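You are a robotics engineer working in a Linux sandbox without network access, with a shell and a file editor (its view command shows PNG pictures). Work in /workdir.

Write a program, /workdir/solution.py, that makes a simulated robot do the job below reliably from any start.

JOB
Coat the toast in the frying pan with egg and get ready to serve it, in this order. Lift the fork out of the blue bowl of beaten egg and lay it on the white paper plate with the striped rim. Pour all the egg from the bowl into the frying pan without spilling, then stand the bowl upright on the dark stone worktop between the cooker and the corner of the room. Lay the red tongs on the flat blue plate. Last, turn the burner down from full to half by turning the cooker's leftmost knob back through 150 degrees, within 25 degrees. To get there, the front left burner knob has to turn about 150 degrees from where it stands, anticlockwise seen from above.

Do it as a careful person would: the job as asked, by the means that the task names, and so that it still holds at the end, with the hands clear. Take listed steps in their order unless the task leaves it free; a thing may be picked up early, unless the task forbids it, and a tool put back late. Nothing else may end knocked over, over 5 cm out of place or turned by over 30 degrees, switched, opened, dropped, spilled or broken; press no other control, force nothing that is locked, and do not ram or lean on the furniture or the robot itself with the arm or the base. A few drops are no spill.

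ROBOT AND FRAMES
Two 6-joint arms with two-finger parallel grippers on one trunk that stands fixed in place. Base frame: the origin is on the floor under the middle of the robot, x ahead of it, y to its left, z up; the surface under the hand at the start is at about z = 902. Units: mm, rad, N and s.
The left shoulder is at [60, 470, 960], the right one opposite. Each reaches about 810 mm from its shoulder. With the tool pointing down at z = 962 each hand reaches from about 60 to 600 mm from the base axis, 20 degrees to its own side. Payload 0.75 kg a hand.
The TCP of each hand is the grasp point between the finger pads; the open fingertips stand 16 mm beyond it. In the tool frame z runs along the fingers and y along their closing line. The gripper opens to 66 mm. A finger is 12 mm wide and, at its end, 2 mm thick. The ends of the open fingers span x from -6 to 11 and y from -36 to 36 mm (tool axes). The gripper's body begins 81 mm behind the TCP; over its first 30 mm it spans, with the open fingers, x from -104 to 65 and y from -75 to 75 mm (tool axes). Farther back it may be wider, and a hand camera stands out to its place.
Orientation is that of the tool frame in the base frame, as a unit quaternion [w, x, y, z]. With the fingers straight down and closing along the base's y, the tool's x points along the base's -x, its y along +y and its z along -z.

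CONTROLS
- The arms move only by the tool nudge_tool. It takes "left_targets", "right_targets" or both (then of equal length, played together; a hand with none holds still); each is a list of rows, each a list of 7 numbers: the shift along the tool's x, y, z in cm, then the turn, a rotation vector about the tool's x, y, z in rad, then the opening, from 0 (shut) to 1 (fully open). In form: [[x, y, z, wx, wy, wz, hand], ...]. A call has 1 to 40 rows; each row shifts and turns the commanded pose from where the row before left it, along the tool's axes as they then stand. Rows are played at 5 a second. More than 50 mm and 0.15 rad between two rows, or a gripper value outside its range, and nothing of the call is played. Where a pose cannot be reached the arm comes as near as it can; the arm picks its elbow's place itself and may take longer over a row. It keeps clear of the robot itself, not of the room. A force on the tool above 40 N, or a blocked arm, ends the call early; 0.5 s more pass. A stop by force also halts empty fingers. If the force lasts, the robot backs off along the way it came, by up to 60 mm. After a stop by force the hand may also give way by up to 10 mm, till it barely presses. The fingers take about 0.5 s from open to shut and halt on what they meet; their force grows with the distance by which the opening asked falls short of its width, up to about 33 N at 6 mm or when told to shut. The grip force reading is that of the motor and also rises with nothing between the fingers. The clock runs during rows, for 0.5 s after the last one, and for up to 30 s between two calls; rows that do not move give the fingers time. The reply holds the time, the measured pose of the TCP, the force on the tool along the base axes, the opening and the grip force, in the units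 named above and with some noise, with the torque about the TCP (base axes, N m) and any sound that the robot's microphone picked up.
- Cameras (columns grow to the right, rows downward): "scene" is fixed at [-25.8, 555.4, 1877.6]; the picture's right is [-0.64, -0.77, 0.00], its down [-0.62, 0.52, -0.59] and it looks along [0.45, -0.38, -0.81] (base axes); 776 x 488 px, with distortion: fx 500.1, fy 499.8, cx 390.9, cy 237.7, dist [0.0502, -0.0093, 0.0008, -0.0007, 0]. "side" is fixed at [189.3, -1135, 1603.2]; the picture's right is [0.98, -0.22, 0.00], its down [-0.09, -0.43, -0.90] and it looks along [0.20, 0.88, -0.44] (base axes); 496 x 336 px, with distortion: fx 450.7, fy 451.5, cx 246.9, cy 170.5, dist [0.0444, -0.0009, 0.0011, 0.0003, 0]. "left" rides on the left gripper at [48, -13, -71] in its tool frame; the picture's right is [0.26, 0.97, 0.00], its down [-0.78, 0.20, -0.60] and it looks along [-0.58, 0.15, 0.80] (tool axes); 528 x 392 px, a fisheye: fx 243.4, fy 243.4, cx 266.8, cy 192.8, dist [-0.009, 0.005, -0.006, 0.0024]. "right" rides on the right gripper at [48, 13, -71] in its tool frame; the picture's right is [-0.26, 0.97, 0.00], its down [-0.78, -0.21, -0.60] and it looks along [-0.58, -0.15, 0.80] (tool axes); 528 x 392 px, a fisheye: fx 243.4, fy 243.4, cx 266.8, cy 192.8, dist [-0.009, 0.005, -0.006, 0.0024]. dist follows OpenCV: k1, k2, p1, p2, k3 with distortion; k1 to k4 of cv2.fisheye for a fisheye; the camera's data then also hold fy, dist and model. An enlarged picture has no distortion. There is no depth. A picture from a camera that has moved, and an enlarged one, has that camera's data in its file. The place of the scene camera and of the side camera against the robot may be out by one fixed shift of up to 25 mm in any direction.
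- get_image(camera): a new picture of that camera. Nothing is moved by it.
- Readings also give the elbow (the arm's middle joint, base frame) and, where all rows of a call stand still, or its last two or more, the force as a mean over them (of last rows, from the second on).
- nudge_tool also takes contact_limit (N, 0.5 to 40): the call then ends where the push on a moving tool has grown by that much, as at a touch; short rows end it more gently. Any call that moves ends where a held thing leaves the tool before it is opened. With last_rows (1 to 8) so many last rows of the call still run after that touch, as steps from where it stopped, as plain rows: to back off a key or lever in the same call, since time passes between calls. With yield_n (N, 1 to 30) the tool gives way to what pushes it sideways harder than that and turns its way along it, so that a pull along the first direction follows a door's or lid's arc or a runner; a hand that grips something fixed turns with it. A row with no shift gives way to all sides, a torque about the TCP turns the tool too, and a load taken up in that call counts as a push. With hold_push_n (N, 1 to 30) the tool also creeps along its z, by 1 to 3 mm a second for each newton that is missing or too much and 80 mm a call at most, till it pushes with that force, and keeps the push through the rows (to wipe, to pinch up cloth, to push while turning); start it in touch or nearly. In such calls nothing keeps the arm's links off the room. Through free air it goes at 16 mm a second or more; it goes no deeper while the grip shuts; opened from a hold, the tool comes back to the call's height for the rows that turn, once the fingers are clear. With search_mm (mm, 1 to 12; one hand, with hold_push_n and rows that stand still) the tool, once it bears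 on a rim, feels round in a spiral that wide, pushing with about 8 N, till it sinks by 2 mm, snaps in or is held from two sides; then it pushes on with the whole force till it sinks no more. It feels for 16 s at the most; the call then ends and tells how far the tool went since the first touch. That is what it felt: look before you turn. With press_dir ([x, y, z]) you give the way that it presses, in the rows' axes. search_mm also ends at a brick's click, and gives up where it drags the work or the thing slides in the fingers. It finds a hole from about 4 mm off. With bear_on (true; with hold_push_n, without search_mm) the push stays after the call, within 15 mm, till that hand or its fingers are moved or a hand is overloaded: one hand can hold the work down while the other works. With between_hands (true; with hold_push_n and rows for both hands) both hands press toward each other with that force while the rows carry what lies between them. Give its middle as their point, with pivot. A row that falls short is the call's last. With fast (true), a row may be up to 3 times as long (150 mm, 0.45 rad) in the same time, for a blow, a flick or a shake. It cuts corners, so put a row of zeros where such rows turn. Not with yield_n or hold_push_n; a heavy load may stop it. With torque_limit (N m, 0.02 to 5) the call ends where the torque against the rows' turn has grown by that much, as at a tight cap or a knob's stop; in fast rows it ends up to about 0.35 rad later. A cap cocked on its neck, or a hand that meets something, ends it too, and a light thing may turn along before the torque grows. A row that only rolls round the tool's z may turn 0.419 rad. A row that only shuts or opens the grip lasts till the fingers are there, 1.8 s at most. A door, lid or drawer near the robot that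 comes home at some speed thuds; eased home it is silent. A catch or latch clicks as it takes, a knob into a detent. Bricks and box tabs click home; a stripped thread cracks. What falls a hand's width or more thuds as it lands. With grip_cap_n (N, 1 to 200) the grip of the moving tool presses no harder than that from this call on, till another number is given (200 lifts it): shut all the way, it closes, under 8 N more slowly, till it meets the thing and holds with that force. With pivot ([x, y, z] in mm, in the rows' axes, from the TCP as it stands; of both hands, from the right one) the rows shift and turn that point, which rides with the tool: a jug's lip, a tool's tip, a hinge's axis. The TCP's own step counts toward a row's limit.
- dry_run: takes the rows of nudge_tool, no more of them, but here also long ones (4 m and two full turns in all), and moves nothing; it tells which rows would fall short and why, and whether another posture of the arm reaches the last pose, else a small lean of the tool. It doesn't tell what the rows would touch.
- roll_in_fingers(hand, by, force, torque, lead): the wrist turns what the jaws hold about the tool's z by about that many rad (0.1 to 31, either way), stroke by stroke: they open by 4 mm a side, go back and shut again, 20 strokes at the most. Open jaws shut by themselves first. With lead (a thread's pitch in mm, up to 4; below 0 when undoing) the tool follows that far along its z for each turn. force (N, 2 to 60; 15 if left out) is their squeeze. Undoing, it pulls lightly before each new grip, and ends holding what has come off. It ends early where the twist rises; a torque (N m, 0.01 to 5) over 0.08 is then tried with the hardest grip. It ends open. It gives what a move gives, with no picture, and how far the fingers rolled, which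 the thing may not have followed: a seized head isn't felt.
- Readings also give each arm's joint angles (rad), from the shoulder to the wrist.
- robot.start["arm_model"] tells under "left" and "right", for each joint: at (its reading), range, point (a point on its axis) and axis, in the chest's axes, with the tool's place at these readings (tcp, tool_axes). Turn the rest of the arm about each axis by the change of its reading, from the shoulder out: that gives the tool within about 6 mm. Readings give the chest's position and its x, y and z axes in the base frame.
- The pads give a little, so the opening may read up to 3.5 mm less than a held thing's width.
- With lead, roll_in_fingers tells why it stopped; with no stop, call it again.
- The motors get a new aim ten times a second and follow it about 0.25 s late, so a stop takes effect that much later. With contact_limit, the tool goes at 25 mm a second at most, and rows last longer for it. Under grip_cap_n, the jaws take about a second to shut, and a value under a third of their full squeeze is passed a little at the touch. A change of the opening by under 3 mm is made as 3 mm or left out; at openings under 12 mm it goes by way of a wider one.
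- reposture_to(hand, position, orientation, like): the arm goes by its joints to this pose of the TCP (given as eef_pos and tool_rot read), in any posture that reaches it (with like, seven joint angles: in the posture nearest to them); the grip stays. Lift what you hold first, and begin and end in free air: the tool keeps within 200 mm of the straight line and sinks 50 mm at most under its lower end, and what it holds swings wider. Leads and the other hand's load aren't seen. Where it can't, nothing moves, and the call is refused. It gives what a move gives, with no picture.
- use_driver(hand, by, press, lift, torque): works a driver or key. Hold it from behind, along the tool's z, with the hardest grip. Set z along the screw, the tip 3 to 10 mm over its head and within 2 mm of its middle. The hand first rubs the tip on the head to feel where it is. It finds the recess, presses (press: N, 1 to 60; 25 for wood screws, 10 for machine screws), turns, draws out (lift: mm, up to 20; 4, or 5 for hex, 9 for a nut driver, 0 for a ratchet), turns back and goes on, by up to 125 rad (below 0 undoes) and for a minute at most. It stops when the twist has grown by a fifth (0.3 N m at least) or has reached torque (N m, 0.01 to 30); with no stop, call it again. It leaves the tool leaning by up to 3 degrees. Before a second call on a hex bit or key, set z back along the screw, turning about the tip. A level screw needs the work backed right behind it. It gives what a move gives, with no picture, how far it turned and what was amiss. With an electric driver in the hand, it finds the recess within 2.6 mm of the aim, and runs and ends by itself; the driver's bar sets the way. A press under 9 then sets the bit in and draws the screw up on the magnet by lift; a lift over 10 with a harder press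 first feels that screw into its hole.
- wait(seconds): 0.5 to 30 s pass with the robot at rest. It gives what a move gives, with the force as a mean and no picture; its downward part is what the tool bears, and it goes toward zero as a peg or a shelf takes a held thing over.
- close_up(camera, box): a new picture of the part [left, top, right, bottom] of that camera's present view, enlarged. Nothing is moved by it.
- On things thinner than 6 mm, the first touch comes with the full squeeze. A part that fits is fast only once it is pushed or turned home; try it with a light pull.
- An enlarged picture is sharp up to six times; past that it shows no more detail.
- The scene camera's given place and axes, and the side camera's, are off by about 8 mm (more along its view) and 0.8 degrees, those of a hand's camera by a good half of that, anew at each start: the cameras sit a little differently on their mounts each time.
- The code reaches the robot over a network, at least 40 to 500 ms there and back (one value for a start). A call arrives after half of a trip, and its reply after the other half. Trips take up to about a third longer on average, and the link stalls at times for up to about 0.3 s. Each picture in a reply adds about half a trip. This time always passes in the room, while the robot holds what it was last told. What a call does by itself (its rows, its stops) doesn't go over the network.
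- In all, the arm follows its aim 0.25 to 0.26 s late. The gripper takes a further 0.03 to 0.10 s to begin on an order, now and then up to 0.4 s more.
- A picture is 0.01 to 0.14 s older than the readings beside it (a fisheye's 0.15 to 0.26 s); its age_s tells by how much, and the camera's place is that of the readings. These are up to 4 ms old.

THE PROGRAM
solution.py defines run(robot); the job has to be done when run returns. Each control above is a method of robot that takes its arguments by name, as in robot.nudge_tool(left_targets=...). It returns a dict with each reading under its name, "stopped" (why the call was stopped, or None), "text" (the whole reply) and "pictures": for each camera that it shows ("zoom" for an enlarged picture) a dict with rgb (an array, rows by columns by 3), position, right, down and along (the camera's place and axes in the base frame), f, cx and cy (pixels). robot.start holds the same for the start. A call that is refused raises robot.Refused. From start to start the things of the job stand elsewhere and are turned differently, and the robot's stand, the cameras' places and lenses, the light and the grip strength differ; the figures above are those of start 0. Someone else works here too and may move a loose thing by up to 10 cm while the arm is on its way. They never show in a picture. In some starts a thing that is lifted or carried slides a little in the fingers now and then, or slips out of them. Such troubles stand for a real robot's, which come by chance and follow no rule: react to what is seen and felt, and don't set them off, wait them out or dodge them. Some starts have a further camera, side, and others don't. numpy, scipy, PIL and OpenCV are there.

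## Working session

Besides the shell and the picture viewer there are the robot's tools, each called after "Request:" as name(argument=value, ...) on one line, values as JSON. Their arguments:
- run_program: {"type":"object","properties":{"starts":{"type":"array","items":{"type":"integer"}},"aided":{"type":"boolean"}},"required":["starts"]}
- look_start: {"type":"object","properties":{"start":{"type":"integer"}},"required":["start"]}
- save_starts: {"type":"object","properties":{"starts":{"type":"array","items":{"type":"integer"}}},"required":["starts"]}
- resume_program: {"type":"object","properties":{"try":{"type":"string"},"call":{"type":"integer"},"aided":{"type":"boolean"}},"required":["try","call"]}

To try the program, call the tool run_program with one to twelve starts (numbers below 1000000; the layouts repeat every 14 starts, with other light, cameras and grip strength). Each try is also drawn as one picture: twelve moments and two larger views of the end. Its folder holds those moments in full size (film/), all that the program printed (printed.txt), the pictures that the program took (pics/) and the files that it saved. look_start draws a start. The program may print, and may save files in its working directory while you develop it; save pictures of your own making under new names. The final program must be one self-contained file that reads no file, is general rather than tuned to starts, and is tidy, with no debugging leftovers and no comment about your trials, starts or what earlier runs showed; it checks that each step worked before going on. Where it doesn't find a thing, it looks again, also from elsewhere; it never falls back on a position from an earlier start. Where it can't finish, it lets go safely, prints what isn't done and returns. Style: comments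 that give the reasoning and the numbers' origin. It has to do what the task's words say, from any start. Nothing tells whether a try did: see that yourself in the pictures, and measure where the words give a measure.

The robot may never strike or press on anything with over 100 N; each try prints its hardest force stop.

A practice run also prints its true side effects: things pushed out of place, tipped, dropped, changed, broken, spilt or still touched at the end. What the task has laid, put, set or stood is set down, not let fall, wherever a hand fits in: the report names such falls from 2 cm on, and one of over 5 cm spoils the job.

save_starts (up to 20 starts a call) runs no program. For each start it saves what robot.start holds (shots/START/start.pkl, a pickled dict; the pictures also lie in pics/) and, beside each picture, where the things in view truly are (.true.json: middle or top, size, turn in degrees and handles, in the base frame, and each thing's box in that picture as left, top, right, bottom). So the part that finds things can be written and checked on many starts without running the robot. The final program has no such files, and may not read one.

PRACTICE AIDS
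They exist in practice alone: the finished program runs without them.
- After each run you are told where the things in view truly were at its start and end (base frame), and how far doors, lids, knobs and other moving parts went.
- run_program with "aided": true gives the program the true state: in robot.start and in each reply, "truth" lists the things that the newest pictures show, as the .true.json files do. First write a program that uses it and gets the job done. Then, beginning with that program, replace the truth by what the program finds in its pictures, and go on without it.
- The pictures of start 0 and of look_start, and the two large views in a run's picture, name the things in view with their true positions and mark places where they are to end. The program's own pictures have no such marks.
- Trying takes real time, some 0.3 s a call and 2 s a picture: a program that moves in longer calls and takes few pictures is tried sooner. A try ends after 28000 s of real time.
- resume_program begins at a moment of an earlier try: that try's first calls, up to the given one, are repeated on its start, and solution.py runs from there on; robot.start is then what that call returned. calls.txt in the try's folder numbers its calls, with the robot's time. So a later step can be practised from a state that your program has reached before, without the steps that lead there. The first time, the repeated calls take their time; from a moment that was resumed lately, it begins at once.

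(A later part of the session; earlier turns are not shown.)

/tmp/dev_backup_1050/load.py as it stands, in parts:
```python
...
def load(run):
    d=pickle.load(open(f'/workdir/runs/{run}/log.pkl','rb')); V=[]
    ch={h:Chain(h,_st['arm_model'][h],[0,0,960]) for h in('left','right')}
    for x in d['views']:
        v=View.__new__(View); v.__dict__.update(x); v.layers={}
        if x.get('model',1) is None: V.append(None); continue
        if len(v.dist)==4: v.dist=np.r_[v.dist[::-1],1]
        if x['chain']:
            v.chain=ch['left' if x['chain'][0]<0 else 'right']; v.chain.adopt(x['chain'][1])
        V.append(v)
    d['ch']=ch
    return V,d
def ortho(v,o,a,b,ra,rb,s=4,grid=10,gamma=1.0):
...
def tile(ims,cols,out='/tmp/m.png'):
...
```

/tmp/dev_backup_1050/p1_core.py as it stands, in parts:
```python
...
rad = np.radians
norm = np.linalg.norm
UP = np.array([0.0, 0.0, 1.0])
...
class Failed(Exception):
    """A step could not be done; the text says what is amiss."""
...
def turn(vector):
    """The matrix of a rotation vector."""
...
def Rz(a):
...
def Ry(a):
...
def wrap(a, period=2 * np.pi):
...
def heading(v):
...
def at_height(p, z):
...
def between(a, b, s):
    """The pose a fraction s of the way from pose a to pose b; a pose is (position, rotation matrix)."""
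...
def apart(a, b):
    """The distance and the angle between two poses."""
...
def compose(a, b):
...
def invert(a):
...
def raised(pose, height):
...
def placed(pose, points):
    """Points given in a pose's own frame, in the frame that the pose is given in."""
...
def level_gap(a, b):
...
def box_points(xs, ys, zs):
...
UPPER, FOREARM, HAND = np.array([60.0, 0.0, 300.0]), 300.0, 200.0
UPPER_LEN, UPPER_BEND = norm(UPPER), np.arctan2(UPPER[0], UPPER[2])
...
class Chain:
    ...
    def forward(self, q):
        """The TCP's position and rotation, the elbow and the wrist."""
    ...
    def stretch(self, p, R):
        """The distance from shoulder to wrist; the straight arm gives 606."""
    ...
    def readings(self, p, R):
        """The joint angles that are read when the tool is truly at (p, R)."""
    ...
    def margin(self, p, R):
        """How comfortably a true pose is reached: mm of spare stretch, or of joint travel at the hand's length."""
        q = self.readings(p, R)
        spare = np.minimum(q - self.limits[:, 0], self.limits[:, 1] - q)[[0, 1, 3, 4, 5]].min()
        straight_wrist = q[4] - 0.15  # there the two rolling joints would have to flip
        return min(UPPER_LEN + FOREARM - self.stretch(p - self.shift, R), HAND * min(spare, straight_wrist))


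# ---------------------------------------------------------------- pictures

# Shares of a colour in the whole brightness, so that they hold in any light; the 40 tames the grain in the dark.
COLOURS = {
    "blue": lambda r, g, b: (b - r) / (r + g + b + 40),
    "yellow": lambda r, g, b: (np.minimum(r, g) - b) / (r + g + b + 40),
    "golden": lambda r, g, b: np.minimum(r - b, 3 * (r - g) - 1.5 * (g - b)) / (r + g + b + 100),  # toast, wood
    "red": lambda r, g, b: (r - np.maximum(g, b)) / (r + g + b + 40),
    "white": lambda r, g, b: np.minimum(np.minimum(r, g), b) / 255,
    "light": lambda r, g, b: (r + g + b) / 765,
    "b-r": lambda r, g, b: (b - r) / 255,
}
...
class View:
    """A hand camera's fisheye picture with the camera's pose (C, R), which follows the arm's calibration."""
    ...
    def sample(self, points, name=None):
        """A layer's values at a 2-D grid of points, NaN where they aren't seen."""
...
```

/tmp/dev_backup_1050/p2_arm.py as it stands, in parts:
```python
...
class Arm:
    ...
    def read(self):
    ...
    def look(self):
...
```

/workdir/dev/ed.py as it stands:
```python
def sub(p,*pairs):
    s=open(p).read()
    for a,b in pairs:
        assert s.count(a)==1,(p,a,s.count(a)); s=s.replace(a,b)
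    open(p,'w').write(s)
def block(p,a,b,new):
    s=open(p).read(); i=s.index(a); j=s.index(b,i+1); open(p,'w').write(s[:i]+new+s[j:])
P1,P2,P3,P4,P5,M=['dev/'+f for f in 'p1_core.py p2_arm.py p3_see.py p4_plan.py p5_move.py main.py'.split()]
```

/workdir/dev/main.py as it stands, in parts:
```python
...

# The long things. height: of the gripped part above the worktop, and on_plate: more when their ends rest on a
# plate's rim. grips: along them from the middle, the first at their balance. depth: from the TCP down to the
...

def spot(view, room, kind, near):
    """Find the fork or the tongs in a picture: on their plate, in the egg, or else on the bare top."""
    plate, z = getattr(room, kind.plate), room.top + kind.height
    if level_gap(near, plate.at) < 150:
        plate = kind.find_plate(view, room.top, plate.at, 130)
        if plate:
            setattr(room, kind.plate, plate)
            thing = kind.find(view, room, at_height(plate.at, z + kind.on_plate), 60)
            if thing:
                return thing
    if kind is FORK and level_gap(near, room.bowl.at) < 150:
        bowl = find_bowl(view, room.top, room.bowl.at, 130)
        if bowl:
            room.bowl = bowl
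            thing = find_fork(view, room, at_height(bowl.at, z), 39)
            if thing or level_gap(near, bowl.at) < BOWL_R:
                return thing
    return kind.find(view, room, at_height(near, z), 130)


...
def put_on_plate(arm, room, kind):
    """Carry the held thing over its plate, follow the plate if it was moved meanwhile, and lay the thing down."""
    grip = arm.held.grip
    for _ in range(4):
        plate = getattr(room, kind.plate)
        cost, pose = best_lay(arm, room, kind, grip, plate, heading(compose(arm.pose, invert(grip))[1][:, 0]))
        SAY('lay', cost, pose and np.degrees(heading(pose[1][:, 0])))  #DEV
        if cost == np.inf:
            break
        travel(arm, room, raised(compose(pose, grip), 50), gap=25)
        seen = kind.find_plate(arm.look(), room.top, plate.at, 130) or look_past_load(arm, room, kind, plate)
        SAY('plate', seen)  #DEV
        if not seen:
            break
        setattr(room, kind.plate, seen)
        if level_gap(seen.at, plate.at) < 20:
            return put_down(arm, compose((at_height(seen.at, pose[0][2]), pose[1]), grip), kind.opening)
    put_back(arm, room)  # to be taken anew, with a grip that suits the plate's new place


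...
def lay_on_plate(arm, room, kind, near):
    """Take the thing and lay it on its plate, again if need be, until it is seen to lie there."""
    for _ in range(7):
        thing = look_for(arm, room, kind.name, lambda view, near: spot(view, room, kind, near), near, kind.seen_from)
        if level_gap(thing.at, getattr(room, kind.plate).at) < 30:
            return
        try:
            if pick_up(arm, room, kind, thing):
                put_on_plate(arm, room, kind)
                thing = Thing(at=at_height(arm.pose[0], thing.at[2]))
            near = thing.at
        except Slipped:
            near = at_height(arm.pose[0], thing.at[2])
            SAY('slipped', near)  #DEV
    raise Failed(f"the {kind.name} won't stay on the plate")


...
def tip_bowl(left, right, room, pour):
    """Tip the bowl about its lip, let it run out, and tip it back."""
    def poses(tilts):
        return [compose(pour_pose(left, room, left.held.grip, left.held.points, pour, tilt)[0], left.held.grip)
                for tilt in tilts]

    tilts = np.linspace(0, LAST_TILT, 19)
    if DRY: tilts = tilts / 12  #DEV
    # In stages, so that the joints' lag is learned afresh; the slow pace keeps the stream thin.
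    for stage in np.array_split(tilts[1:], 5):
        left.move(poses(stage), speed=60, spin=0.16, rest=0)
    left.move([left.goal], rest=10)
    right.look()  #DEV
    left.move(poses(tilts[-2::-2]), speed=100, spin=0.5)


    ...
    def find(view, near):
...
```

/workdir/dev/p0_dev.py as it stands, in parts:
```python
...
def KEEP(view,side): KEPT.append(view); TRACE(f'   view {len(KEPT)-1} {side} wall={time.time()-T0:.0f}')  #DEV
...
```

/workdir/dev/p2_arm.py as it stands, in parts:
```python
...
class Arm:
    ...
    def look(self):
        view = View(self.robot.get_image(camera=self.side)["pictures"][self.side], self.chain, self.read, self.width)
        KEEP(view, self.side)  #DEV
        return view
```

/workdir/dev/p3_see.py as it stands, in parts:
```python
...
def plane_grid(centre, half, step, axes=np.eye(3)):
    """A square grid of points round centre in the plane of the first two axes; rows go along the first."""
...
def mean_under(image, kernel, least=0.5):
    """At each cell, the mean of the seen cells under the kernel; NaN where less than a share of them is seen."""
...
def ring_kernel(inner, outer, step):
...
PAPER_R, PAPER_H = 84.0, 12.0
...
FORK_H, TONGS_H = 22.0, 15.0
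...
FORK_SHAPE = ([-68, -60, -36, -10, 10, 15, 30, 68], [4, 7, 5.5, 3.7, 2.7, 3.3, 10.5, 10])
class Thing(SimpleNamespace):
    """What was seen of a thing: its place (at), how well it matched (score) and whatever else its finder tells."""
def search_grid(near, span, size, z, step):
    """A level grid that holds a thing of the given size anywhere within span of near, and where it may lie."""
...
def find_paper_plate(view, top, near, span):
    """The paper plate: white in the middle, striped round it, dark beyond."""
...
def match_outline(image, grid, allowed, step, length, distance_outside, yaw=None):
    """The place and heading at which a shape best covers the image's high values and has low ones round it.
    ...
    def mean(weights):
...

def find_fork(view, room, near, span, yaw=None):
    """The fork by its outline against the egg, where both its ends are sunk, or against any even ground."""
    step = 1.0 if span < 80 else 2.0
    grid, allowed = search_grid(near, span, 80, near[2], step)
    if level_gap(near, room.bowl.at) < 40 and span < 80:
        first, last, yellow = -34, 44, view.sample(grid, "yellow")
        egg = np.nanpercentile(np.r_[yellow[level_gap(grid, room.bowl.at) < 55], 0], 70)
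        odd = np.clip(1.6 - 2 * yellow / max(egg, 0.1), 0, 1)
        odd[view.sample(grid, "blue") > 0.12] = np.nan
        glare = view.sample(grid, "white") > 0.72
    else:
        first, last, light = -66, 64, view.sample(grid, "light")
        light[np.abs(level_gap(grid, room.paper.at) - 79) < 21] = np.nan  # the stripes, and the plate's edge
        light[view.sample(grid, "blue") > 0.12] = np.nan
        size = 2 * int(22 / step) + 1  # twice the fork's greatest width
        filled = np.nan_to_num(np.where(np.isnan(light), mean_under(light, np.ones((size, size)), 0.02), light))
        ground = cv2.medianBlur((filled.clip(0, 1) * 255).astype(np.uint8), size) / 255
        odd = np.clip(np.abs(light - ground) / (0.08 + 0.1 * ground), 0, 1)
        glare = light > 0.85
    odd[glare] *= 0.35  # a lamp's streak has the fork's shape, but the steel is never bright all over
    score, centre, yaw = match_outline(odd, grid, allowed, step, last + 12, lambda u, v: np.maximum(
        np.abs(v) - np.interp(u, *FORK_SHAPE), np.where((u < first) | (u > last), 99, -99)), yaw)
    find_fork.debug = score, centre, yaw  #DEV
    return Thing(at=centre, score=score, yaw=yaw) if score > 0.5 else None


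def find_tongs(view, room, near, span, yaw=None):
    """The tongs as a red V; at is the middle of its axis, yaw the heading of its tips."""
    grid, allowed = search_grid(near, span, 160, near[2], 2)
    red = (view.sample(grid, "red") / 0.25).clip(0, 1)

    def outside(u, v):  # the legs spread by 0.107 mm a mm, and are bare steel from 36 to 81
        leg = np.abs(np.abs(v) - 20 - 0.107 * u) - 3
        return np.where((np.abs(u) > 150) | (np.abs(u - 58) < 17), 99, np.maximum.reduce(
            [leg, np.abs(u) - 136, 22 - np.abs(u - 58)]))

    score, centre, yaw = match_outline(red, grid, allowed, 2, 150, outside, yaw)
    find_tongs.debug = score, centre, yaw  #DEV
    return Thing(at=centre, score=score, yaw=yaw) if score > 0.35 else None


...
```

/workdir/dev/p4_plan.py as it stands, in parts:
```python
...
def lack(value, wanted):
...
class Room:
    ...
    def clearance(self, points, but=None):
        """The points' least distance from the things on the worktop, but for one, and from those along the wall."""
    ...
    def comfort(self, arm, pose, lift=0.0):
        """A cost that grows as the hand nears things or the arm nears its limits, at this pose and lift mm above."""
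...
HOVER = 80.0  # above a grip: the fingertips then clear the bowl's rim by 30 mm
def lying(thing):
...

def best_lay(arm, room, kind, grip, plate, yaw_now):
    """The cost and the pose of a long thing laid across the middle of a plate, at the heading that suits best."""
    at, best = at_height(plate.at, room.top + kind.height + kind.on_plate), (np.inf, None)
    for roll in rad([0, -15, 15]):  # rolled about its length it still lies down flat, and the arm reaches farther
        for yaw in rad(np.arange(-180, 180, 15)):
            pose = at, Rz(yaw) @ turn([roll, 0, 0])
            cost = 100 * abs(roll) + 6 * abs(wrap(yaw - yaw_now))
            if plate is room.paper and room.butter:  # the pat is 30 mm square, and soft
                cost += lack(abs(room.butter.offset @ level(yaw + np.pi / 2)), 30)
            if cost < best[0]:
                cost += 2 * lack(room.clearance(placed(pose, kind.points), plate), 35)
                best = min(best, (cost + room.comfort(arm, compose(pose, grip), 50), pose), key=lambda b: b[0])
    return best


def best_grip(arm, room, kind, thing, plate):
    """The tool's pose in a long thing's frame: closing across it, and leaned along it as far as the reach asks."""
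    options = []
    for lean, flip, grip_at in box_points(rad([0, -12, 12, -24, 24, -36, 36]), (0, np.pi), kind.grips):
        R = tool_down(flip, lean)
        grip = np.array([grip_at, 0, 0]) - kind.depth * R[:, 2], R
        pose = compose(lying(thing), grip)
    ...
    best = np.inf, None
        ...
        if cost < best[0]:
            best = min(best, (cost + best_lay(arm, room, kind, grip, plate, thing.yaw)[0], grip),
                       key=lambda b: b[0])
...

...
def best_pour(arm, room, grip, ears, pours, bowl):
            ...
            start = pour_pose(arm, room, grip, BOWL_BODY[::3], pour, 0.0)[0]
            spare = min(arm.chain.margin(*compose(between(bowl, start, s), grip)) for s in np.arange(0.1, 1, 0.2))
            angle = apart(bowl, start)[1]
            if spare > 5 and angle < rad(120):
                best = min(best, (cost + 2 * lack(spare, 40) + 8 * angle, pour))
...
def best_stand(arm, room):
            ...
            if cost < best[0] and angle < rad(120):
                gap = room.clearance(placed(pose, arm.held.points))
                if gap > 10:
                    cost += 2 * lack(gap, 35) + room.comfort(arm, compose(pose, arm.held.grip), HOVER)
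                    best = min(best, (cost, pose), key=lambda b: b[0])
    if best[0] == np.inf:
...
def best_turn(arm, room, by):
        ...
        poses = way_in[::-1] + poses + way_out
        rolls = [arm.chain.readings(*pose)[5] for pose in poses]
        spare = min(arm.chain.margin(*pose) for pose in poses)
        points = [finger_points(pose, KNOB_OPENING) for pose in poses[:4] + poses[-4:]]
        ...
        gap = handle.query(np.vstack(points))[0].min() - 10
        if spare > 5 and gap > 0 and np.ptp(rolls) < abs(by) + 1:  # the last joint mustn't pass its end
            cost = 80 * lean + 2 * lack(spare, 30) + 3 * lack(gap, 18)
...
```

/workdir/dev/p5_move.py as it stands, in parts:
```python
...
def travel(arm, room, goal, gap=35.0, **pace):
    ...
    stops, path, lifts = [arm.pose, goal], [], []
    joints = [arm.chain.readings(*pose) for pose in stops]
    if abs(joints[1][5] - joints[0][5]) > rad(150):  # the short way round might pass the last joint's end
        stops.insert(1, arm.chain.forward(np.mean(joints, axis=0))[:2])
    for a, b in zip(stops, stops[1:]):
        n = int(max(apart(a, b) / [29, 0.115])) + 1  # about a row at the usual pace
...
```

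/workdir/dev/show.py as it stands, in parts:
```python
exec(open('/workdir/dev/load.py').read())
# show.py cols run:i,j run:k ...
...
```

View /tmp/m.png

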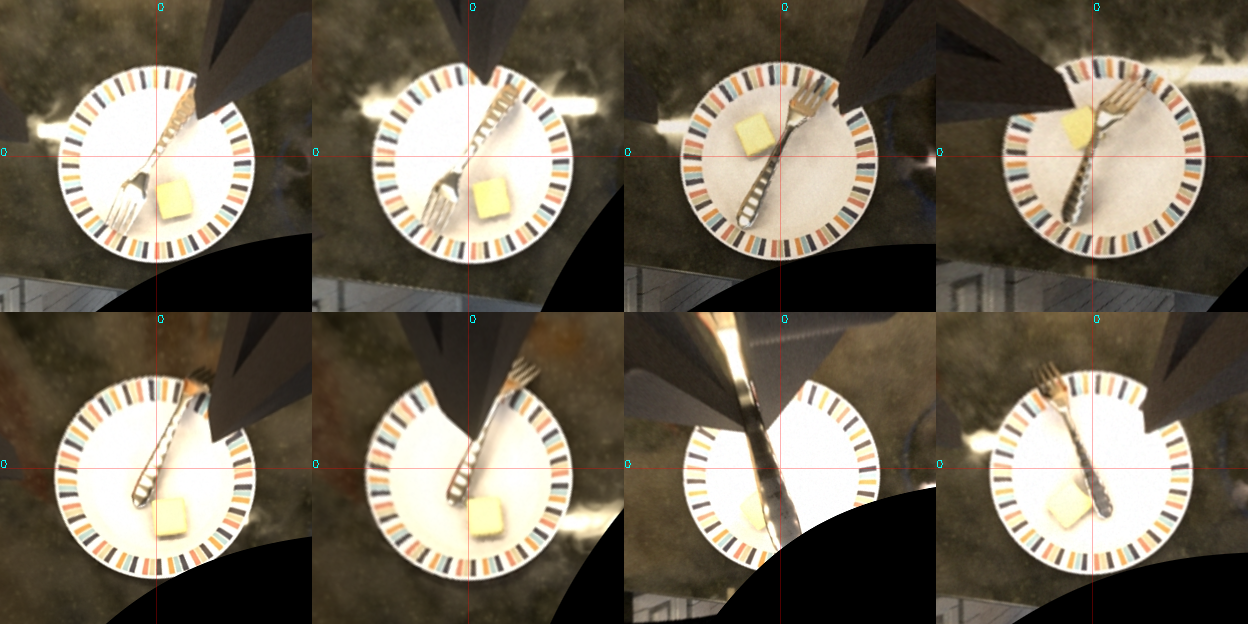

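```bash
cd /workdir; for s in 5 7; do echo == $s; awk '/STEP laying the tongs/,/STEP turning/' runs/013_start$s/trace.txt | grep -E '^  >|n=3 |n=2 .*w=58' | cut -c1-130 | sed 's/ wall=[0-9]*//; s/rot=[^m]*//' ; done; awk '/STEP turning/,0' runs/013_start7/trace.txt | cut -c1-150| sed 's/ wall=[0-9]*//'; for s in 1 4 6; do grep -c "tongs (" runs/013_start$s/trace.txt; done
```

```text
== 5
  > STEP laying the tongs on the blue plate
  > tongs (([ 443. , -281.7,  928.6]), score=0.625, yaw=4.712)
  > grip [-33.3   0.    7.3]
  > in place (([ 443. , -283.7,  928.6]), score=0.685, yaw=4.712) 0.685
  > in place (([ 441. , -285.7,  928.6]), score=0.666, yaw=4.694) 0.666
   t=253.7 r n=3  p=[ 442. -248.  935.] off=[-1.   0.2 -0.5] m=85 F=[6. 6. 9.] w=11.8 g=27.5 
  > lay 77.879 -14.999
  > plate (([ 610.8, -271.3,  927.2]), score=0.001)
   t=268.9 r n=2  p=[ 580. -261.  950.] off=[1.7 1.3 5. ] m=70 F=[1. 0. 0.] w=58.5 g=0.0 
  > tongs (([ 620. , -270.9,  942.6]), score=0.625, yaw=6.021)
  > tongs (([ 620.1, -270.9,  942.6]), score=0.644, yaw=6.021)
  > STEP turning the burner down
== 7
  > STEP laying the tongs on the blue plate
  > tongs (([ 459.6, -286. ,  931.9]), score=0.466, yaw=4.747)
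  > grip [-31.7   0.    7.8]
  > in place (([ 457.6, -286. ,  931.9]), score=0.703, yaw=4.729) 0.703
  > in place (([ 457.6, -286. ,  931.9]), score=0.679, yaw=4.729) 0.679
   t=219.8 r n=3  p=[ 459. -254.  940.] off=[0.1 0.2 0.1] m=110 F=[-8. -7.  0.] w=11.8 g=33.0 
  > lay 13.906 45.0
  > plate (([ 637.6, -315.1,  936.9]), score=0.002)
   t=236.4 r n=2  p=[ 615. -338.  948.] off=[ 0.2 -0.9 -0.4] m=55 F=[-6. -0.  1.] w=58.1 g=0.0 
  > tongs (([ 639.6, -315.5,  945.9]), score=0.694, yaw=0.785)
  > STEP turning the burner down
  > STEP turning the burner down
   t=252.9 l n=15  p=[ 306.   67. 1062.] off=[2.2 2.7 0. ] rot=[ 0.3 -1.2  0.2] m=58 F=[-9. 17. -9.] w=66.1 g=0.1 
   view 44 left
  > knob None (([358.5,  51. , 890. ]), 59.999, 0.376) [0.2 0.4 0.2 0.3 0.2]
  > turn 150.000 [33.5 24.  60.   3.1 39.2 18. ]
   t=259.5 l n=22  p=[286.   9. 987.] off=[-0.5 -2.6 -4. ] rot=[ 0.2  0.3 -0. ] m=38 F=[  2. -12.  -3.] w=66.1 g=0.1 
   t=261.9 l n=8  p=[326.  38. 937.] off=[-3.3 -0.7  1.4] rot=[-0.  -0.  -0.2] m=69 F=[  6. -20.  -2.] w=33.8 g=0.1 
   t=263.0 l n=2  p=[332.  34. 938.] off=[ 2.3 -4.3  1.9] rot=[-0.9 -0.4  0. ] m=66 F=[-7. 18.  0.] w=33.8 g=0.1 
   t=264.1 l n=2  p=[331.  38. 936.] off=[ 1.2 -1.1 -0.3] rot=[0.1 0.1 0. ] m=67 F=[  8. -25.  -2.] w=33.8 g=0.3 
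   t=265.6 l n=4  p=[342.  48. 918.] off=[-1.3  0.   1. ] rot=[-0.2  0.  -0.2] m=77 F=[  5. -20.  -2.] w=33.8 g=0.1 
   t=267.1 l n=3  p=[343.  48. 919.] off=[-0.9  0.1  1.4] rot=[-0.2 -0.2 -0.1] m=77 F=[  5. -16.   0.] w=14.1 g=33.2 
   t=275.7 l n=39  p=[337.  43. 921.] off=[-6.7 -4.8  4.1] rot=[-0.2 -0.4 -0.4] m=75 F=[ -3. -13.  10.] w=16.0 g=33.3 
   t=277.0 l n=2  p=[339.  45. 921.] off=[-4.3 -2.5  3.6] rot=[-0.1 -0.4  0.1] m=75 F=[-3. -6.  8.] w=33.8 g=0.1 
   t=279.3 l n=8  p=[281.  11. 997.] off=[2.3 3.1 1.8] rot=[ 0.7 -0.3  0.7] m=37 F=[-4. 24. -5.] w=33.8 g=0.1 
   t=283.3 l n=11  p=[ 303.   65. 1059.] off=[-2.   0.6 -1.6] rot=[-0.2 -0.4  0. ] m=60 F=[ 2. -2. -7.] w=66.1 g=0.1 
   view 45 left
  > knob None (([358.4,  51.3, 890.5]), 216.0, 0.340) [0.3 0.3 0.2 0.4 0.3]
   t=287.4 l n=15  p=[ 297.  382. 1149.] off=[-3.5  5.7  1.8] rot=[-1.  -0.6  0.3] m=67 F=[ 3. -2. -6.] w=66.1 g=0.1 
   t=288.9 r n=4  p=[ 294. -376. 1145.] off=[-5.6  0.1 -1.5] rot=[ 0.2 -0.1  0.3] m=83 F=[ -7.  -5. -11.] w=66.1 g=0.1 
3
4
3
```

```bash
cd /workdir; cat > dev/forkset.py <<'E'
exec(open('/workdir/dev/load.py').read())
S=[]
for run in sorted(os.listdir('runs')):
    if run[:3]<'011' or not os.path.exists(f'runs/{run}/log.pkl'): continue
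    f=f'runs/{run}/trace.txt'
    txt=open(f if os.path.exists(f) else f'runs/{run}/printed.txt').read()
    V,d=load(run)
    m=re.search(r'> paper plate \(\(\[(.*?)\]',txt); at=np.array(eval(m.group(1)))
    i=txt.find('> plate '); 
    if i<0: continue
    laid=int(re.findall(r'view (\d+)',txt[:i])[-1])
    for k,v in enumerate(V):
        if v.chain.mirror>0 or k==laid or norm(v.C-at)>380: continue
        p=find_paper_plate(v,at[2]-PAPER_H,at,60)
        if p: S.append((run,k,k>laid,p.at,dict(v.__dict__,layers={})))
print(len(S),sum(s[2] for s in S))
pickle.dump(S,open('/tmp/forkset.pkl','wb'))
E
python3 dev/forkset.py
```

```text
Traceback (most recent call last):
  File "/workdir/dev/forkset.py", line 8, in <module>
    m=re.search(r'> paper plate \(\(\[(.*?)\]',txt); at=np.array(eval(m.group(1)))
                                                                      ^^^^^^^
AttributeError: 'NoneType' object has no attribute 'group'
```

```bash
cd /workdir; grep -h "paper plate" runs/011_start0/printed.txt runs/012_start0/printed.txt | head -4; sed -i "s/m=re.search(r'> paper plate.*$/m=re.search(r'paper plate[^\\\\[\\\\n]*\\\\[(.*?)\\\\]',txt)\n    if not m: continue\n    at=np.array(eval(m.group(1)))/; s/i=txt.find('> plate '); /mm=re.search(r'\\\\n[ >]*plate ',txt); i=mm.start() if mm else -1/" dev/forkset.py; python3 dev/forkset.py
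```

```text
  > paper plate Thing(at=array([516.2, 536.7, 926.3]), score=0.0033743440169154886)
  > STEP laying the fork on the paper plate
  > paper plate Thing(at=array([516. , 536.6, 926.4]), score=0.00338368138620306)
  > STEP laying the fork on the paper plate
219 89
```

```bash
cd /workdir; cat > /tmp/a.py <<'E'
exec(open('/workdir/dev/load.py').read())
S=pickle.load(open('/tmp/forkset.pkl','rb'))
def mk(d):
    v=View.__new__(View); v.__dict__.update(d); v.layers={}; return v
def f2(view,at,mode):
    step=1.5; near=at_height(at,at[2]+12)
    grid, allowed = search_grid(near, 50, 80, near[2], step)
    light=view.sample(grid,'white' if mode==3 else 'light')
    light[level_gap(grid,at)>60]=np.nan
    size=2*int(22/step)+1
    filled = np.nan_to_num(np.where(np.isnan(light), mean_under(light, np.ones((size, size)), 0.02), light))
    ground = cv2.medianBlur((filled.clip(0, 1) * 255).astype(np.uint8), size) / 255
    if mode==0: odd = np.clip(np.abs(light - ground) / (0.08 + 0.1 * ground), 0, 1)
    if mode in(1,3):
        odd = np.clip(np.abs(light - ground) / (0.08 + 0.1 * ground), 0, 1)
        odd=np.where(np.isnan(odd),np.nan,cv2.morphologyEx(np.nan_to_num(odd),cv2.MORPH_CLOSE,ring_kernel(0,6,step).astype(np.uint8)))
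    if mode==2:
        k=ring_kernel(0,2.2,step).astype(np.uint8)
        odd=np.clip(cv2.morphologyEx(filled,cv2.MORPH_GRADIENT,k)/(0.08+0.1*ground),0,1)+0*light
        odd=np.where(np.isnan(odd),np.nan,cv2.erode(cv2.morphologyEx(np.nan_to_num(odd),cv2.MORPH_CLOSE,ring_kernel(0,6,step).astype(np.uint8)),k))
    first,last=-66,64
    return match_outline(odd, grid, allowed, step, last + 12, lambda u, v: np.maximum(np.abs(v) - np.interp(u, *FORK_SHAPE), np.where((u < first) | (u > last), 99, -99)))
np.set_printoptions(precision=2)
R=[]
for run,k,pos,at,d in S:
    v=mk(d); dist=norm(v.C-at); el=(v.C-at)[2]/dist
    if el<0.8 or dist>330: continue
    seen=np.isfinite(v.sample(plane_grid(at,45,3),'light')).mean()
    if seen<0.8: continue
    R.append((pos,[f2(v,at,m)[0] for m in range(4)],run,k))
for m in range(4):
    print(m,'pos',np.sort([r[1][m] for r in R if r[0]])[:14],'neg',np.sort([r[1][m] for r in R if not r[0]])[-6:])
print(len(R),sum(r[0] for r in R)); print(sorted([(round(r[1][1],2),r[2],r[3]) for r in R if r[0]])[:8])
E
time python3 /tmp/a.py
```

```text
0 pos [0.37 0.38 0.38 0.41 0.42 0.42 0.44 0.44 0.45 0.46 0.46 0.47 0.47 0.49] neg [0.18 0.18 0.19 0.25 0.28 0.3 ]
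1 pos [0.39 0.43 0.43 0.44 0.44 0.44 0.46 0.46 0.48 0.5  0.53 0.53 0.54 0.54] neg [0.19 0.2  0.2  0.24 0.28 0.29]
2 pos [0.41 0.43 0.43 0.43 0.43 0.44 0.46 0.46 0.52 0.52 0.54 0.54 0.56 0.57] neg [0.2  0.21 0.21 0.24 0.26 0.27]
3 pos [0.36 0.4  0.4  0.41 0.41 0.43 0.43 0.44 0.45 0.46 0.47 0.47 0.48 0.48] neg [0.26 0.27 0.29 0.3  0.31 0.33]
45 30
[(0.39, '013_start2', 29), (0.43, '013_start2', 28), (0.43, '013_start2', 30), (0.44, '012_start0', 32), (0.44, '012_start0', 35), (0.44, '013_start2', 40), (0.46, '013_start0', 41), (0.46, '013_start2', 43)]
real	2m9.217s
user	2m9.210s
sys	0m0.188s
```

```bash
cd /workdir; cat > /tmp/b.py <<'E'
src=open('/tmp/a.py').read().split("def f2")[0]; exec(src)
COLOURS['g']=lambda r,g,b:(r+g)/510
def f2(view,at,mode,show=False):
    step=2; near=at_height(at,at[2]+14)
    grid, allowed = search_grid(near, 50, 80, near[2], step)
    fine, _ = search_grid(near, 50, 80, near[2], 1)
    light=view.sample(fine,'g')
    light[level_gap(fine,at)>60]=np.nan
    size=45
    filled = np.nan_to_num(np.where(np.isnan(light), mean_under(light, np.ones((size, size)), 0.02), light))
    ground = cv2.medianBlur((filled.clip(0, 1) * 255).astype(np.uint8), size) / 255
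    K=lambda r: ring_kernel(0,r,1).astype(np.uint8)
    if mode==0:
        odd = np.clip(np.abs(light - ground) / (0.08 + 0.1 * ground), 0, 1)
        odd=np.where(np.isnan(odd),np.nan,cv2.morphologyEx(np.nan_to_num(odd),cv2.MORPH_CLOSE,K(6)))
    else:
        dog=np.abs(ndimage.gaussian_filter(filled,0.7)-ndimage.gaussian_filter(filled,2.5))
        odd=np.clip(dog/((0.02+0.02*ground) if mode==1 else (0.03+0.04*ground)),0,1)+0*light
        odd=np.where(np.isnan(odd),np.nan,cv2.erode(cv2.morphologyEx(np.nan_to_num(odd),cv2.MORPH_CLOSE,K(5)),K(3)))
    if show: return odd
    odd=odd[::2,::2]
    first,last=-66,64
    return match_outline(odd, grid, allowed, step, last + 12, lambda u, v: np.maximum(np.abs(v) - np.interp(u, *FORK_SHAPE), np.where((u < first) | (u > last), 99, -99)))
np.set_printoptions(precision=2)
R=[];ims=[]
for run,k,pos,at,d in S:
    v=mk(d); dist=norm(v.C-at); el=(v.C-at)[2]/dist
    if el<0.8 or dist>330: continue
    seen=np.isfinite(v.sample(plane_grid(at,45,3),'light')).mean()
    if seen<0.8: continue
    R.append((pos,[f2(v,at,m)[0] for m in range(3)],run,k,v,at))
for m in range(3):
    print(m,'pos',np.sort([r[1][m] for r in R if r[0]])[:14],'neg',np.sort([r[1][m] for r in R if not r[0]])[-6:])
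W=sorted([r for r in R if r[0]],key=lambda r:r[1][0])[:6]+sorted([r for r in R if not r[0]],key=lambda r:-r[1][0])[:2]
c=slice(60,-60)
for m in (None,0,2):
  for r in W:
    if m is None: ims.append(r[4].sample(search_grid(r[5],50,80,r[5][2]+14,1)[0])[c,c,::-1])
    else: ims.append(np.repeat((np.nan_to_num(f2(r[4],r[5],m,1),nan=0.2)*255).astype(np.uint8)[c,c,None],3,2))
tile(ims,8)
E
time python3 /tmp/b.py
```

```text
0 pos [0.36 0.41 0.42 0.43 0.43 0.45 0.47 0.48 0.48 0.49 0.5  0.51 0.52 0.52] neg [0.18 0.19 0.19 0.23 0.27 0.27]
1 pos [0.38 0.42 0.42 0.43 0.45 0.47 0.47 0.48 0.49 0.5  0.52 0.53 0.54 0.55] neg [0.18 0.18 0.19 0.21 0.23 0.24]
2 pos [0.37 0.38 0.42 0.45 0.45 0.46 0.49 0.49 0.5  0.52 0.53 0.53 0.55 0.55] neg [0.12 0.12 0.13 0.14 0.15 0.16]
real	1m8.275s
user	1m7.851s
sys	0m0.584s
```

View /tmp/m.png

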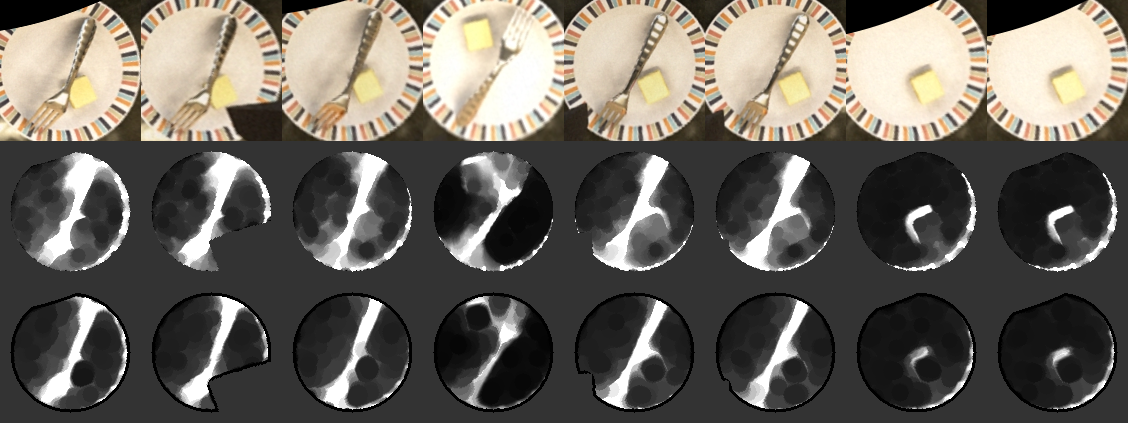

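```bash
cd /workdir; cat > /tmp/a.py <<'E'
exec(open('/workdir/dev/load.py').read())
ims=[]
for s in (0,1,2,4,5,6,7,8):
    V,d=load(f'013_start{s}')
    txt=open(f'runs/013_start{s}/trace.txt').read(); k=int(re.findall(r'view (\d+)',txt[:txt.find('> plate ')])[-1])
    v=V[k]; p,R=v.tool
    im=ortho(v,p+5*R[:,2],R[:,1],R[:,0],(-35,35),(-90,90),s=2.2,grid=20); ims.append(im)
tile(ims,8)
E
python3 /tmp/a.py
```

```text
(no output)
```

View /tmp/m.png

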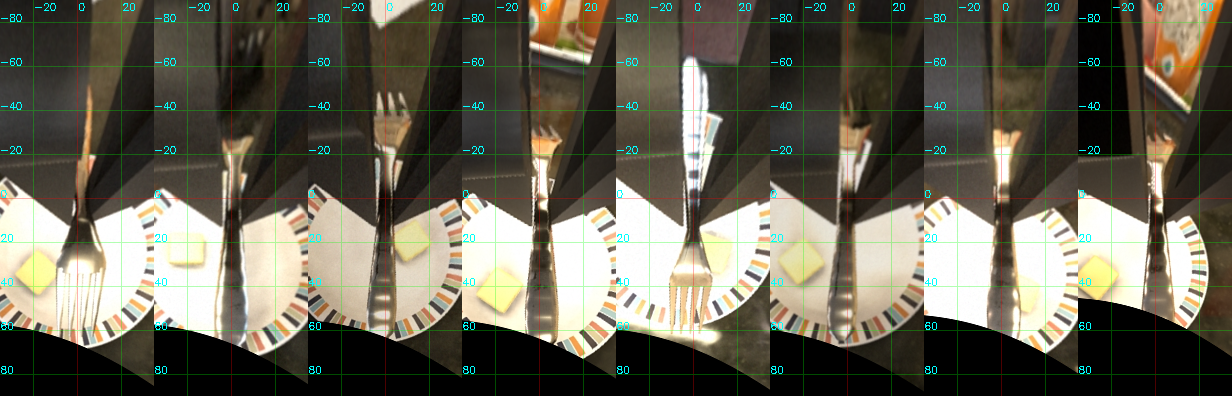

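```bash
cd /workdir; cp -r dev /tmp/dev_backup_1130; cat > /tmp/e.py <<'E'
exec(open('/workdir/dev/ed.py').read())
sub(P1,('''        return min(UPPER_LEN + FOREARM - self.stretch(p - self.shift, R), HAND * min(spare, straight_wrist))
''','''        return min(UPPER_LEN + FOREARM - self.stretch(p - self.shift, R), HAND * min(spare, straight_wrist))

    def passes_end(self, poses):
        """Whether the last joint would have to pass its end to go through these closely spaced poses."""
        return np.abs(np.diff([self.readings(*pose)[5] for pose in poses])).max() > np.pi

    def way_margin(self, a, b):
        """The least margin on the straight way between two poses."""
        way = [between(a, b, s) for s in np.linspace(0, 1, 7)]
        return -np.inf if self.passes_end(way) else min(self.margin(*pose) for pose in way[1:-1])
'''))
block(P3,'def find_fork(','def find_tongs(','''def unlike_egg(view, grid, bowl):
    """From 0 to 1, how little each cell looks like the egg in the bowl."""
    yellow = view.sample(grid, "yellow")
    egg = np.nanpercentile(np.r_[yellow[level_gap(grid, bowl.at) < 55], 0], 70)
    odd = np.clip(1.6 - 2 * yellow / max(egg, 0.1), 0, 1)
    odd[view.sample(grid, "white") > 0.72] *= 0.35  # a lamp's streak has the fork's shape, but is bright all over
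    return odd


def like_steel(view, grid, paper):
    """From 0 to 1, how much fine detail each cell has: steel mirrors any shade, but never an even one."""
    light = view.sample(grid, "r+g")  # without blue, the butter is as light as the plate
    light[np.abs(level_gap(grid, paper.at) - 79) < 20] = np.nan  # the stripes, and the plate's edge
    filled = np.nan_to_num(np.where(np.isnan(light), mean_under(light, np.ones((15, 15)), 0.02), light))
    ground = cv2.medianBlur((filled.clip(0, 1) * 255).astype(np.uint8), 45) / 255  # twice the fork's greatest width
    detail = np.abs(ndimage.gaussian_filter(filled, 0.7) - ndimage.gaussian_filter(filled, 2.5))
    odd = np.clip(detail / (0.03 + 0.04 * ground), 0, 1)
    # Closing fills the fork between its edges; the blur above has widened it by 3 mm.
    odd = cv2.morphologyEx(odd, cv2.MORPH_CLOSE, ring_kernel(0, 5, 1).astype(np.uint8))
    return np.where(np.isnan(light), np.nan, cv2.erode(odd, ring_kernel(0, 3, 1).astype(np.uint8)))


def find_fork(view, room, near, span, yaw=None):
    """The fork by its outline: in the egg, where both its ends are sunk, or on any even ground."""
    grid, allowed = search_grid(near, span, 80, near[2], 1)
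    if level_gap(near, room.bowl.at) < 40 and span < 80:
        odd, first, last, least = unlike_egg(view, grid, room.bowl), -34, 44, 0.5
    else:
        on_paper = level_gap(near, room.paper.at) + span < 110  # nothing else has detail there, unlike on the stone
        odd, first, last, least = like_steel(view, grid, room.paper), -66, 64, 0.27 if on_paper else 0.45
    odd[view.sample(grid, "blue") > 0.12] = np.nan

    def outside(u, v):
        return np.where((u < first) | (u > last), 99, np.abs(v) - np.interp(u, *FORK_SHAPE))

    step = 1 if span < 50 else 2
    score, centre, yaw = match_outline(odd[::step, ::step], grid[::step, ::step], allowed[::step, ::step], step,
                                       last + 12, outside, yaw)
    find_fork.debug = score, centre, yaw  #DEV
    return Thing(at=centre, score=score, yaw=yaw) if score > least else None


''')
sub(P1,('''    "b-r": lambda''','''    "r+g": lambda r, g, b: (r + g) / 510,
    "b-r": lambda'''))
block(P4,'def best_lay(','def best_grip(','''def best_lay(arm, room, kind, grip, plate, now):
    """The cost and the pose of a long thing laid across a plate, at the heading that suits best from pose now."""
    at, best = at_height(plate.at, room.top + kind.height), (np.inf, None)
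    for roll in rad([0, -15, 15]):  # rolled about its length it still lies down flat, and the arm reaches farther
        for yaw in rad(np.arange(-180, 180, 15)):
            pose = compose(compose((at, Rz(yaw)), kind.on_plate), (np.zeros(3), turn([roll, 0, 0])))
            points, tool = placed(pose, kind.points), compose(pose, grip)
            cost = 100 * abs(roll) + 6 * abs(wrap(yaw - heading(now[1][:, 0])))
            if plate is room.paper and room.butter:  # the pat is 30 mm square, and soft
                cost += lack(level_gap(points, plate.at + room.butter.offset).min(), 27)
            if cost < best[0]:
                cost += 2 * lack(room.clearance(points, plate), 35) + room.comfort(arm, tool, 50)
                if cost < best[0] and arm.chain.way_margin(raised(compose(now, grip), 50), raised(tool, 50)) > -20:
                    best = cost, pose
    return best


''')
sub(P4,('best_lay(arm, room, kind, grip, plate, thing.yaw)','best_lay(arm, room, kind, grip, plate, lying(thing))'),
('''            spare = min(arm.chain.margin(*compose(between(bowl, start, s), grip)) for s in np.arange(0.1, 1, 0.2))
            angle = apart(bowl, start)[1]
''','''            spare, angle = arm.chain.way_margin(compose(bowl, grip), compose(start, grip)), apart(bowl, start)[1]
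'''),
('''                gap = room.clearance(placed(pose, arm.held.points))
                if gap > 10:
                    cost += 2 * lack(gap, 35) + room.comfort(arm, compose(pose, arm.held.grip), HOVER)
''','''                gap, tool = room.clearance(placed(pose, arm.held.points)), compose(pose, arm.held.grip)
                if gap > 10 and arm.chain.way_margin(arm.pose, raised(tool, HOVER)) > 0:
                    cost += 2 * lack(gap, 35) + room.comfort(arm, tool, HOVER)
'''),
('''        rolls = [arm.chain.readings(*pose)[5] for pose in poses]
''',''),
('and np.ptp(rolls) < abs(by) + 1:  # the last joint mustn\'t pass its end','and not arm.chain.passes_end(poses):'))
sub(P5,('''    joints = [arm.chain.readings(*pose) for pose in stops]
    if abs(joints[1][5] - joints[0][5]) > rad(150):  # the short way round might pass the last joint's end
        stops.insert(1, arm.chain.forward(np.mean(joints, axis=0))[:2])
''','''    if arm.chain.way_margin(*stops) == -np.inf:  # the last joint has to go the long way round
        if arm.held:
            raise Failed("the wrist can't get there without tipping its load")
        stops.insert(1, arm.chain.forward(np.mean([arm.chain.readings(*pose) for pose in stops], axis=0))[:2])
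'''))
block(M,'# The long things.','def spot(','''# The long things. height: of the gripped part above the worktop. grips: along them from the middle, the first at
# their balance. depth: from the TCP down to the gripped part. opening: 9 mm a side more than their width there.
# on_plate: their pose there, from the plate's middle. The tongs span their plate's rim. The fork would slide off
# its plate's slope, so it lies with the tines on the floor and the handle on the rim.
FORK = SimpleNamespace(name="fork", find=find_fork, plate="paper", find_plate=find_paper_plate, height=FORK_H,
                       grips=[0], depth=5.0, opening=30.0, on_plate=(np.array([-17.0, 0, 6]), Ry(rad(4))),
                       seen_from=190.0, points=np.array([[u, s * np.interp(u, *FORK_SHAPE), -19]
                                                         for u in range(-68, 69, 17) for s in (-1, 1)]))
TONGS = SimpleNamespace(name="tongs", find=find_tongs, plate="plate", find_plate=find_blue_plate, height=TONGS_H,
                        grips=[-30, -55, -80], depth=8.0, opening=58.0, on_plate=(14 * UP, np.eye(3)),
                        seen_from=270.0, points=box_points(range(-140, 141, 40), (-25, 25), [-15]))


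''')
sub(M,('z + kind.on_plate), 60)','z + kind.on_plate[0][2]), 60)'),
('grip, plate, heading(compose(arm.pose, invert(grip))[1][:, 0]))','grip, plate, compose(arm.pose, invert(grip)))'),
('compose((at_height(seen.at, pose[0][2]), pose[1]), grip), kind.opening)','compose((pose[0] + at_height(seen.at - plate.at, 0), pose[1]), grip), kind.opening)'),
('getattr(room, kind.plate).at) < 30:','getattr(room, kind.plate).at) < 38:'),
('''    right.look()  #DEV
''','''    right.look(); left.look()  #DEV
'''))
sub(P2,('''        view = View(self.robot.get_image(camera=self.side)["pictures"][self.side], self.chain, self.read, self.width)
        KEEP(view, self.side)  #DEV
''','''        reply = self.robot.get_image(camera=self.side)
        view = View(reply["pictures"][self.side], self.chain, self.read, self.width)
        view.truth = reply.get('truth'); KEEP(view, self.side)  #DEV
'''))
E
python3 /tmp/e.py; cat dev/plantest.py | head -60
```

```text
exec(open('/workdir/dev/load.py').read())
exec(open('/workdir/dev/main.py').read())
import json
def layout(s):
    d={}
    for f in glob.glob(f'/workdir/shots/{s}/pics/*.true.json'):
        for t in json.load(open(f))['things']: d[t['name']]=t
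    r=Room(); r.top=914.; c=lambda n,z: at_height(d[n]['centre'],914+z)
    r.bowl=Thing(at=c('plastic bowl',57),ears=rad(d['plastic bowl']['yaw'])); r.paper=Thing(at=c('paper plate',12)); r.plate=Thing(at=c('side plate',18))
    y=rad(d['frying pan']['yaw']); r.pan=Thing(at=c('frying pan',53)-87*level(y)); r.handle=Thing(yaw=y)
    r.knob=Thing(at=np.array(d['front left burner knob']['pivot']),axes=PANEL,pointer=rad(60))
    r.tongs=Thing(at=c('tongs',15)-[15,0,0],yaw=rad(-90)); r.fork=Thing(at=c('plastic bowl',22),yaw=rad(-6 if s else -175))
    return r
class Rb: start=_st
def arms():
    L,Rr=Arm(Rb,'left'),Arm(Rb,'right')
    return L,Rr
SAY=lambda *a: None
def lean_of(g): return np.degrees(np.arcsin(g[1][0,2])).round(), int(g[1][1,1]<0)
def test(room,tag=''):
    L,Rr=arms(); out=[tag]
    for arm,kind,th,pl in ((L,FORK,room.fork,room.paper),(Rr,TONGS,room.tongs,room.plate)):
        t=time.time()
        try:
            g=best_grip(arm,room,kind,th,pl); c,p=best_lay(arm,room,kind,g,pl,th.yaw)
            out.append(f"{kind.name} lean,flip={lean_of(g)} m={arm.chain.margin(*raised(compose(lying(th),g),80)):.0f} lay c={c:.0f} yaw={np.degrees(heading(p[1][:,0])):.0f} roll={np.degrees(np.arcsin(p[1][2,1])):.0f} m={arm.chain.margin(*raised(compose(p,g),50)):.0f} {time.time()-t:.1f}s")
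        except Failed as e: out.append(str(e))
    t=time.time()
    try:
        yaw,g=best_rim_grip(L,room); t1=time.time()-t; b=room.bowl; room.bowl=None; ears=b.ears-yaw
        c,pour=best_pour(L,room,g,ears,pours_for(L,room,g),(b.at+80*UP,Rz(yaw))); P=bowl_points(ears)
        hs=[pour_pose(L,room,g,P,pour,a) for a in rad([0,11,22,33,44,66,100])]
        out.append(f"\n    bowl yaw={np.degrees(yaw):.0f} lean={np.degrees(np.arcsin(g[0][1]/12)):.0f} camz={g[1][2,0]:.1f} c={c:.0f} pour={np.degrees(pour[:2])},{pour[2]} h={np.array([h for _,h in hs]).round()} m={np.array([L.chain.margin(*compose(p,g)) for p,_ in hs]).round()} {t1:.1f}s")
        L.held=Thing(grip=g,points=P); q=compose(hs[0][0],g); L.reply=dict(L.reply,left_eef_pos=q[0],left_tool_rot=np.roll(Rotation.from_matrix(q[1]).as_quat(),1))
        t=time.time(); p=best_stand(L,room); out.append(f"stand {p[0][:2]-room.knob.at[:2]} {np.degrees(heading(p[1][:,0])):.0f} {time.time()-t:.1f}s"); room.bowl=b
    except Failed as e: out.append(str(e))
    t=time.time()
    try: best_turn(L,room,rad(150)); out.append(f"\n    turn {np.array(NOTES['turn'])} {time.time()-t:.1f}s")
    except Failed as e: out.append(str(e))
    print(*out,sep=' | ')
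if __name__=='__main__' and len(sys.argv)==1:
    for s in range(14): test(layout(s),s)

if __name__=='__main__' and len(sys.argv)>1:
    rng=np.random.default_rng(0)
    for s in (0,1,3,12,13):
      for name in sys.argv[1:]:
        for a in rad([0,90,180,270]):
            r=layout(s); d=90*level(a); th=getattr(r,name); th.at=th.at+d
            if name=='bowl': r.fork.at=r.fork.at+d
            test(r,f'{s} {name} {d[:2].round()}')
```

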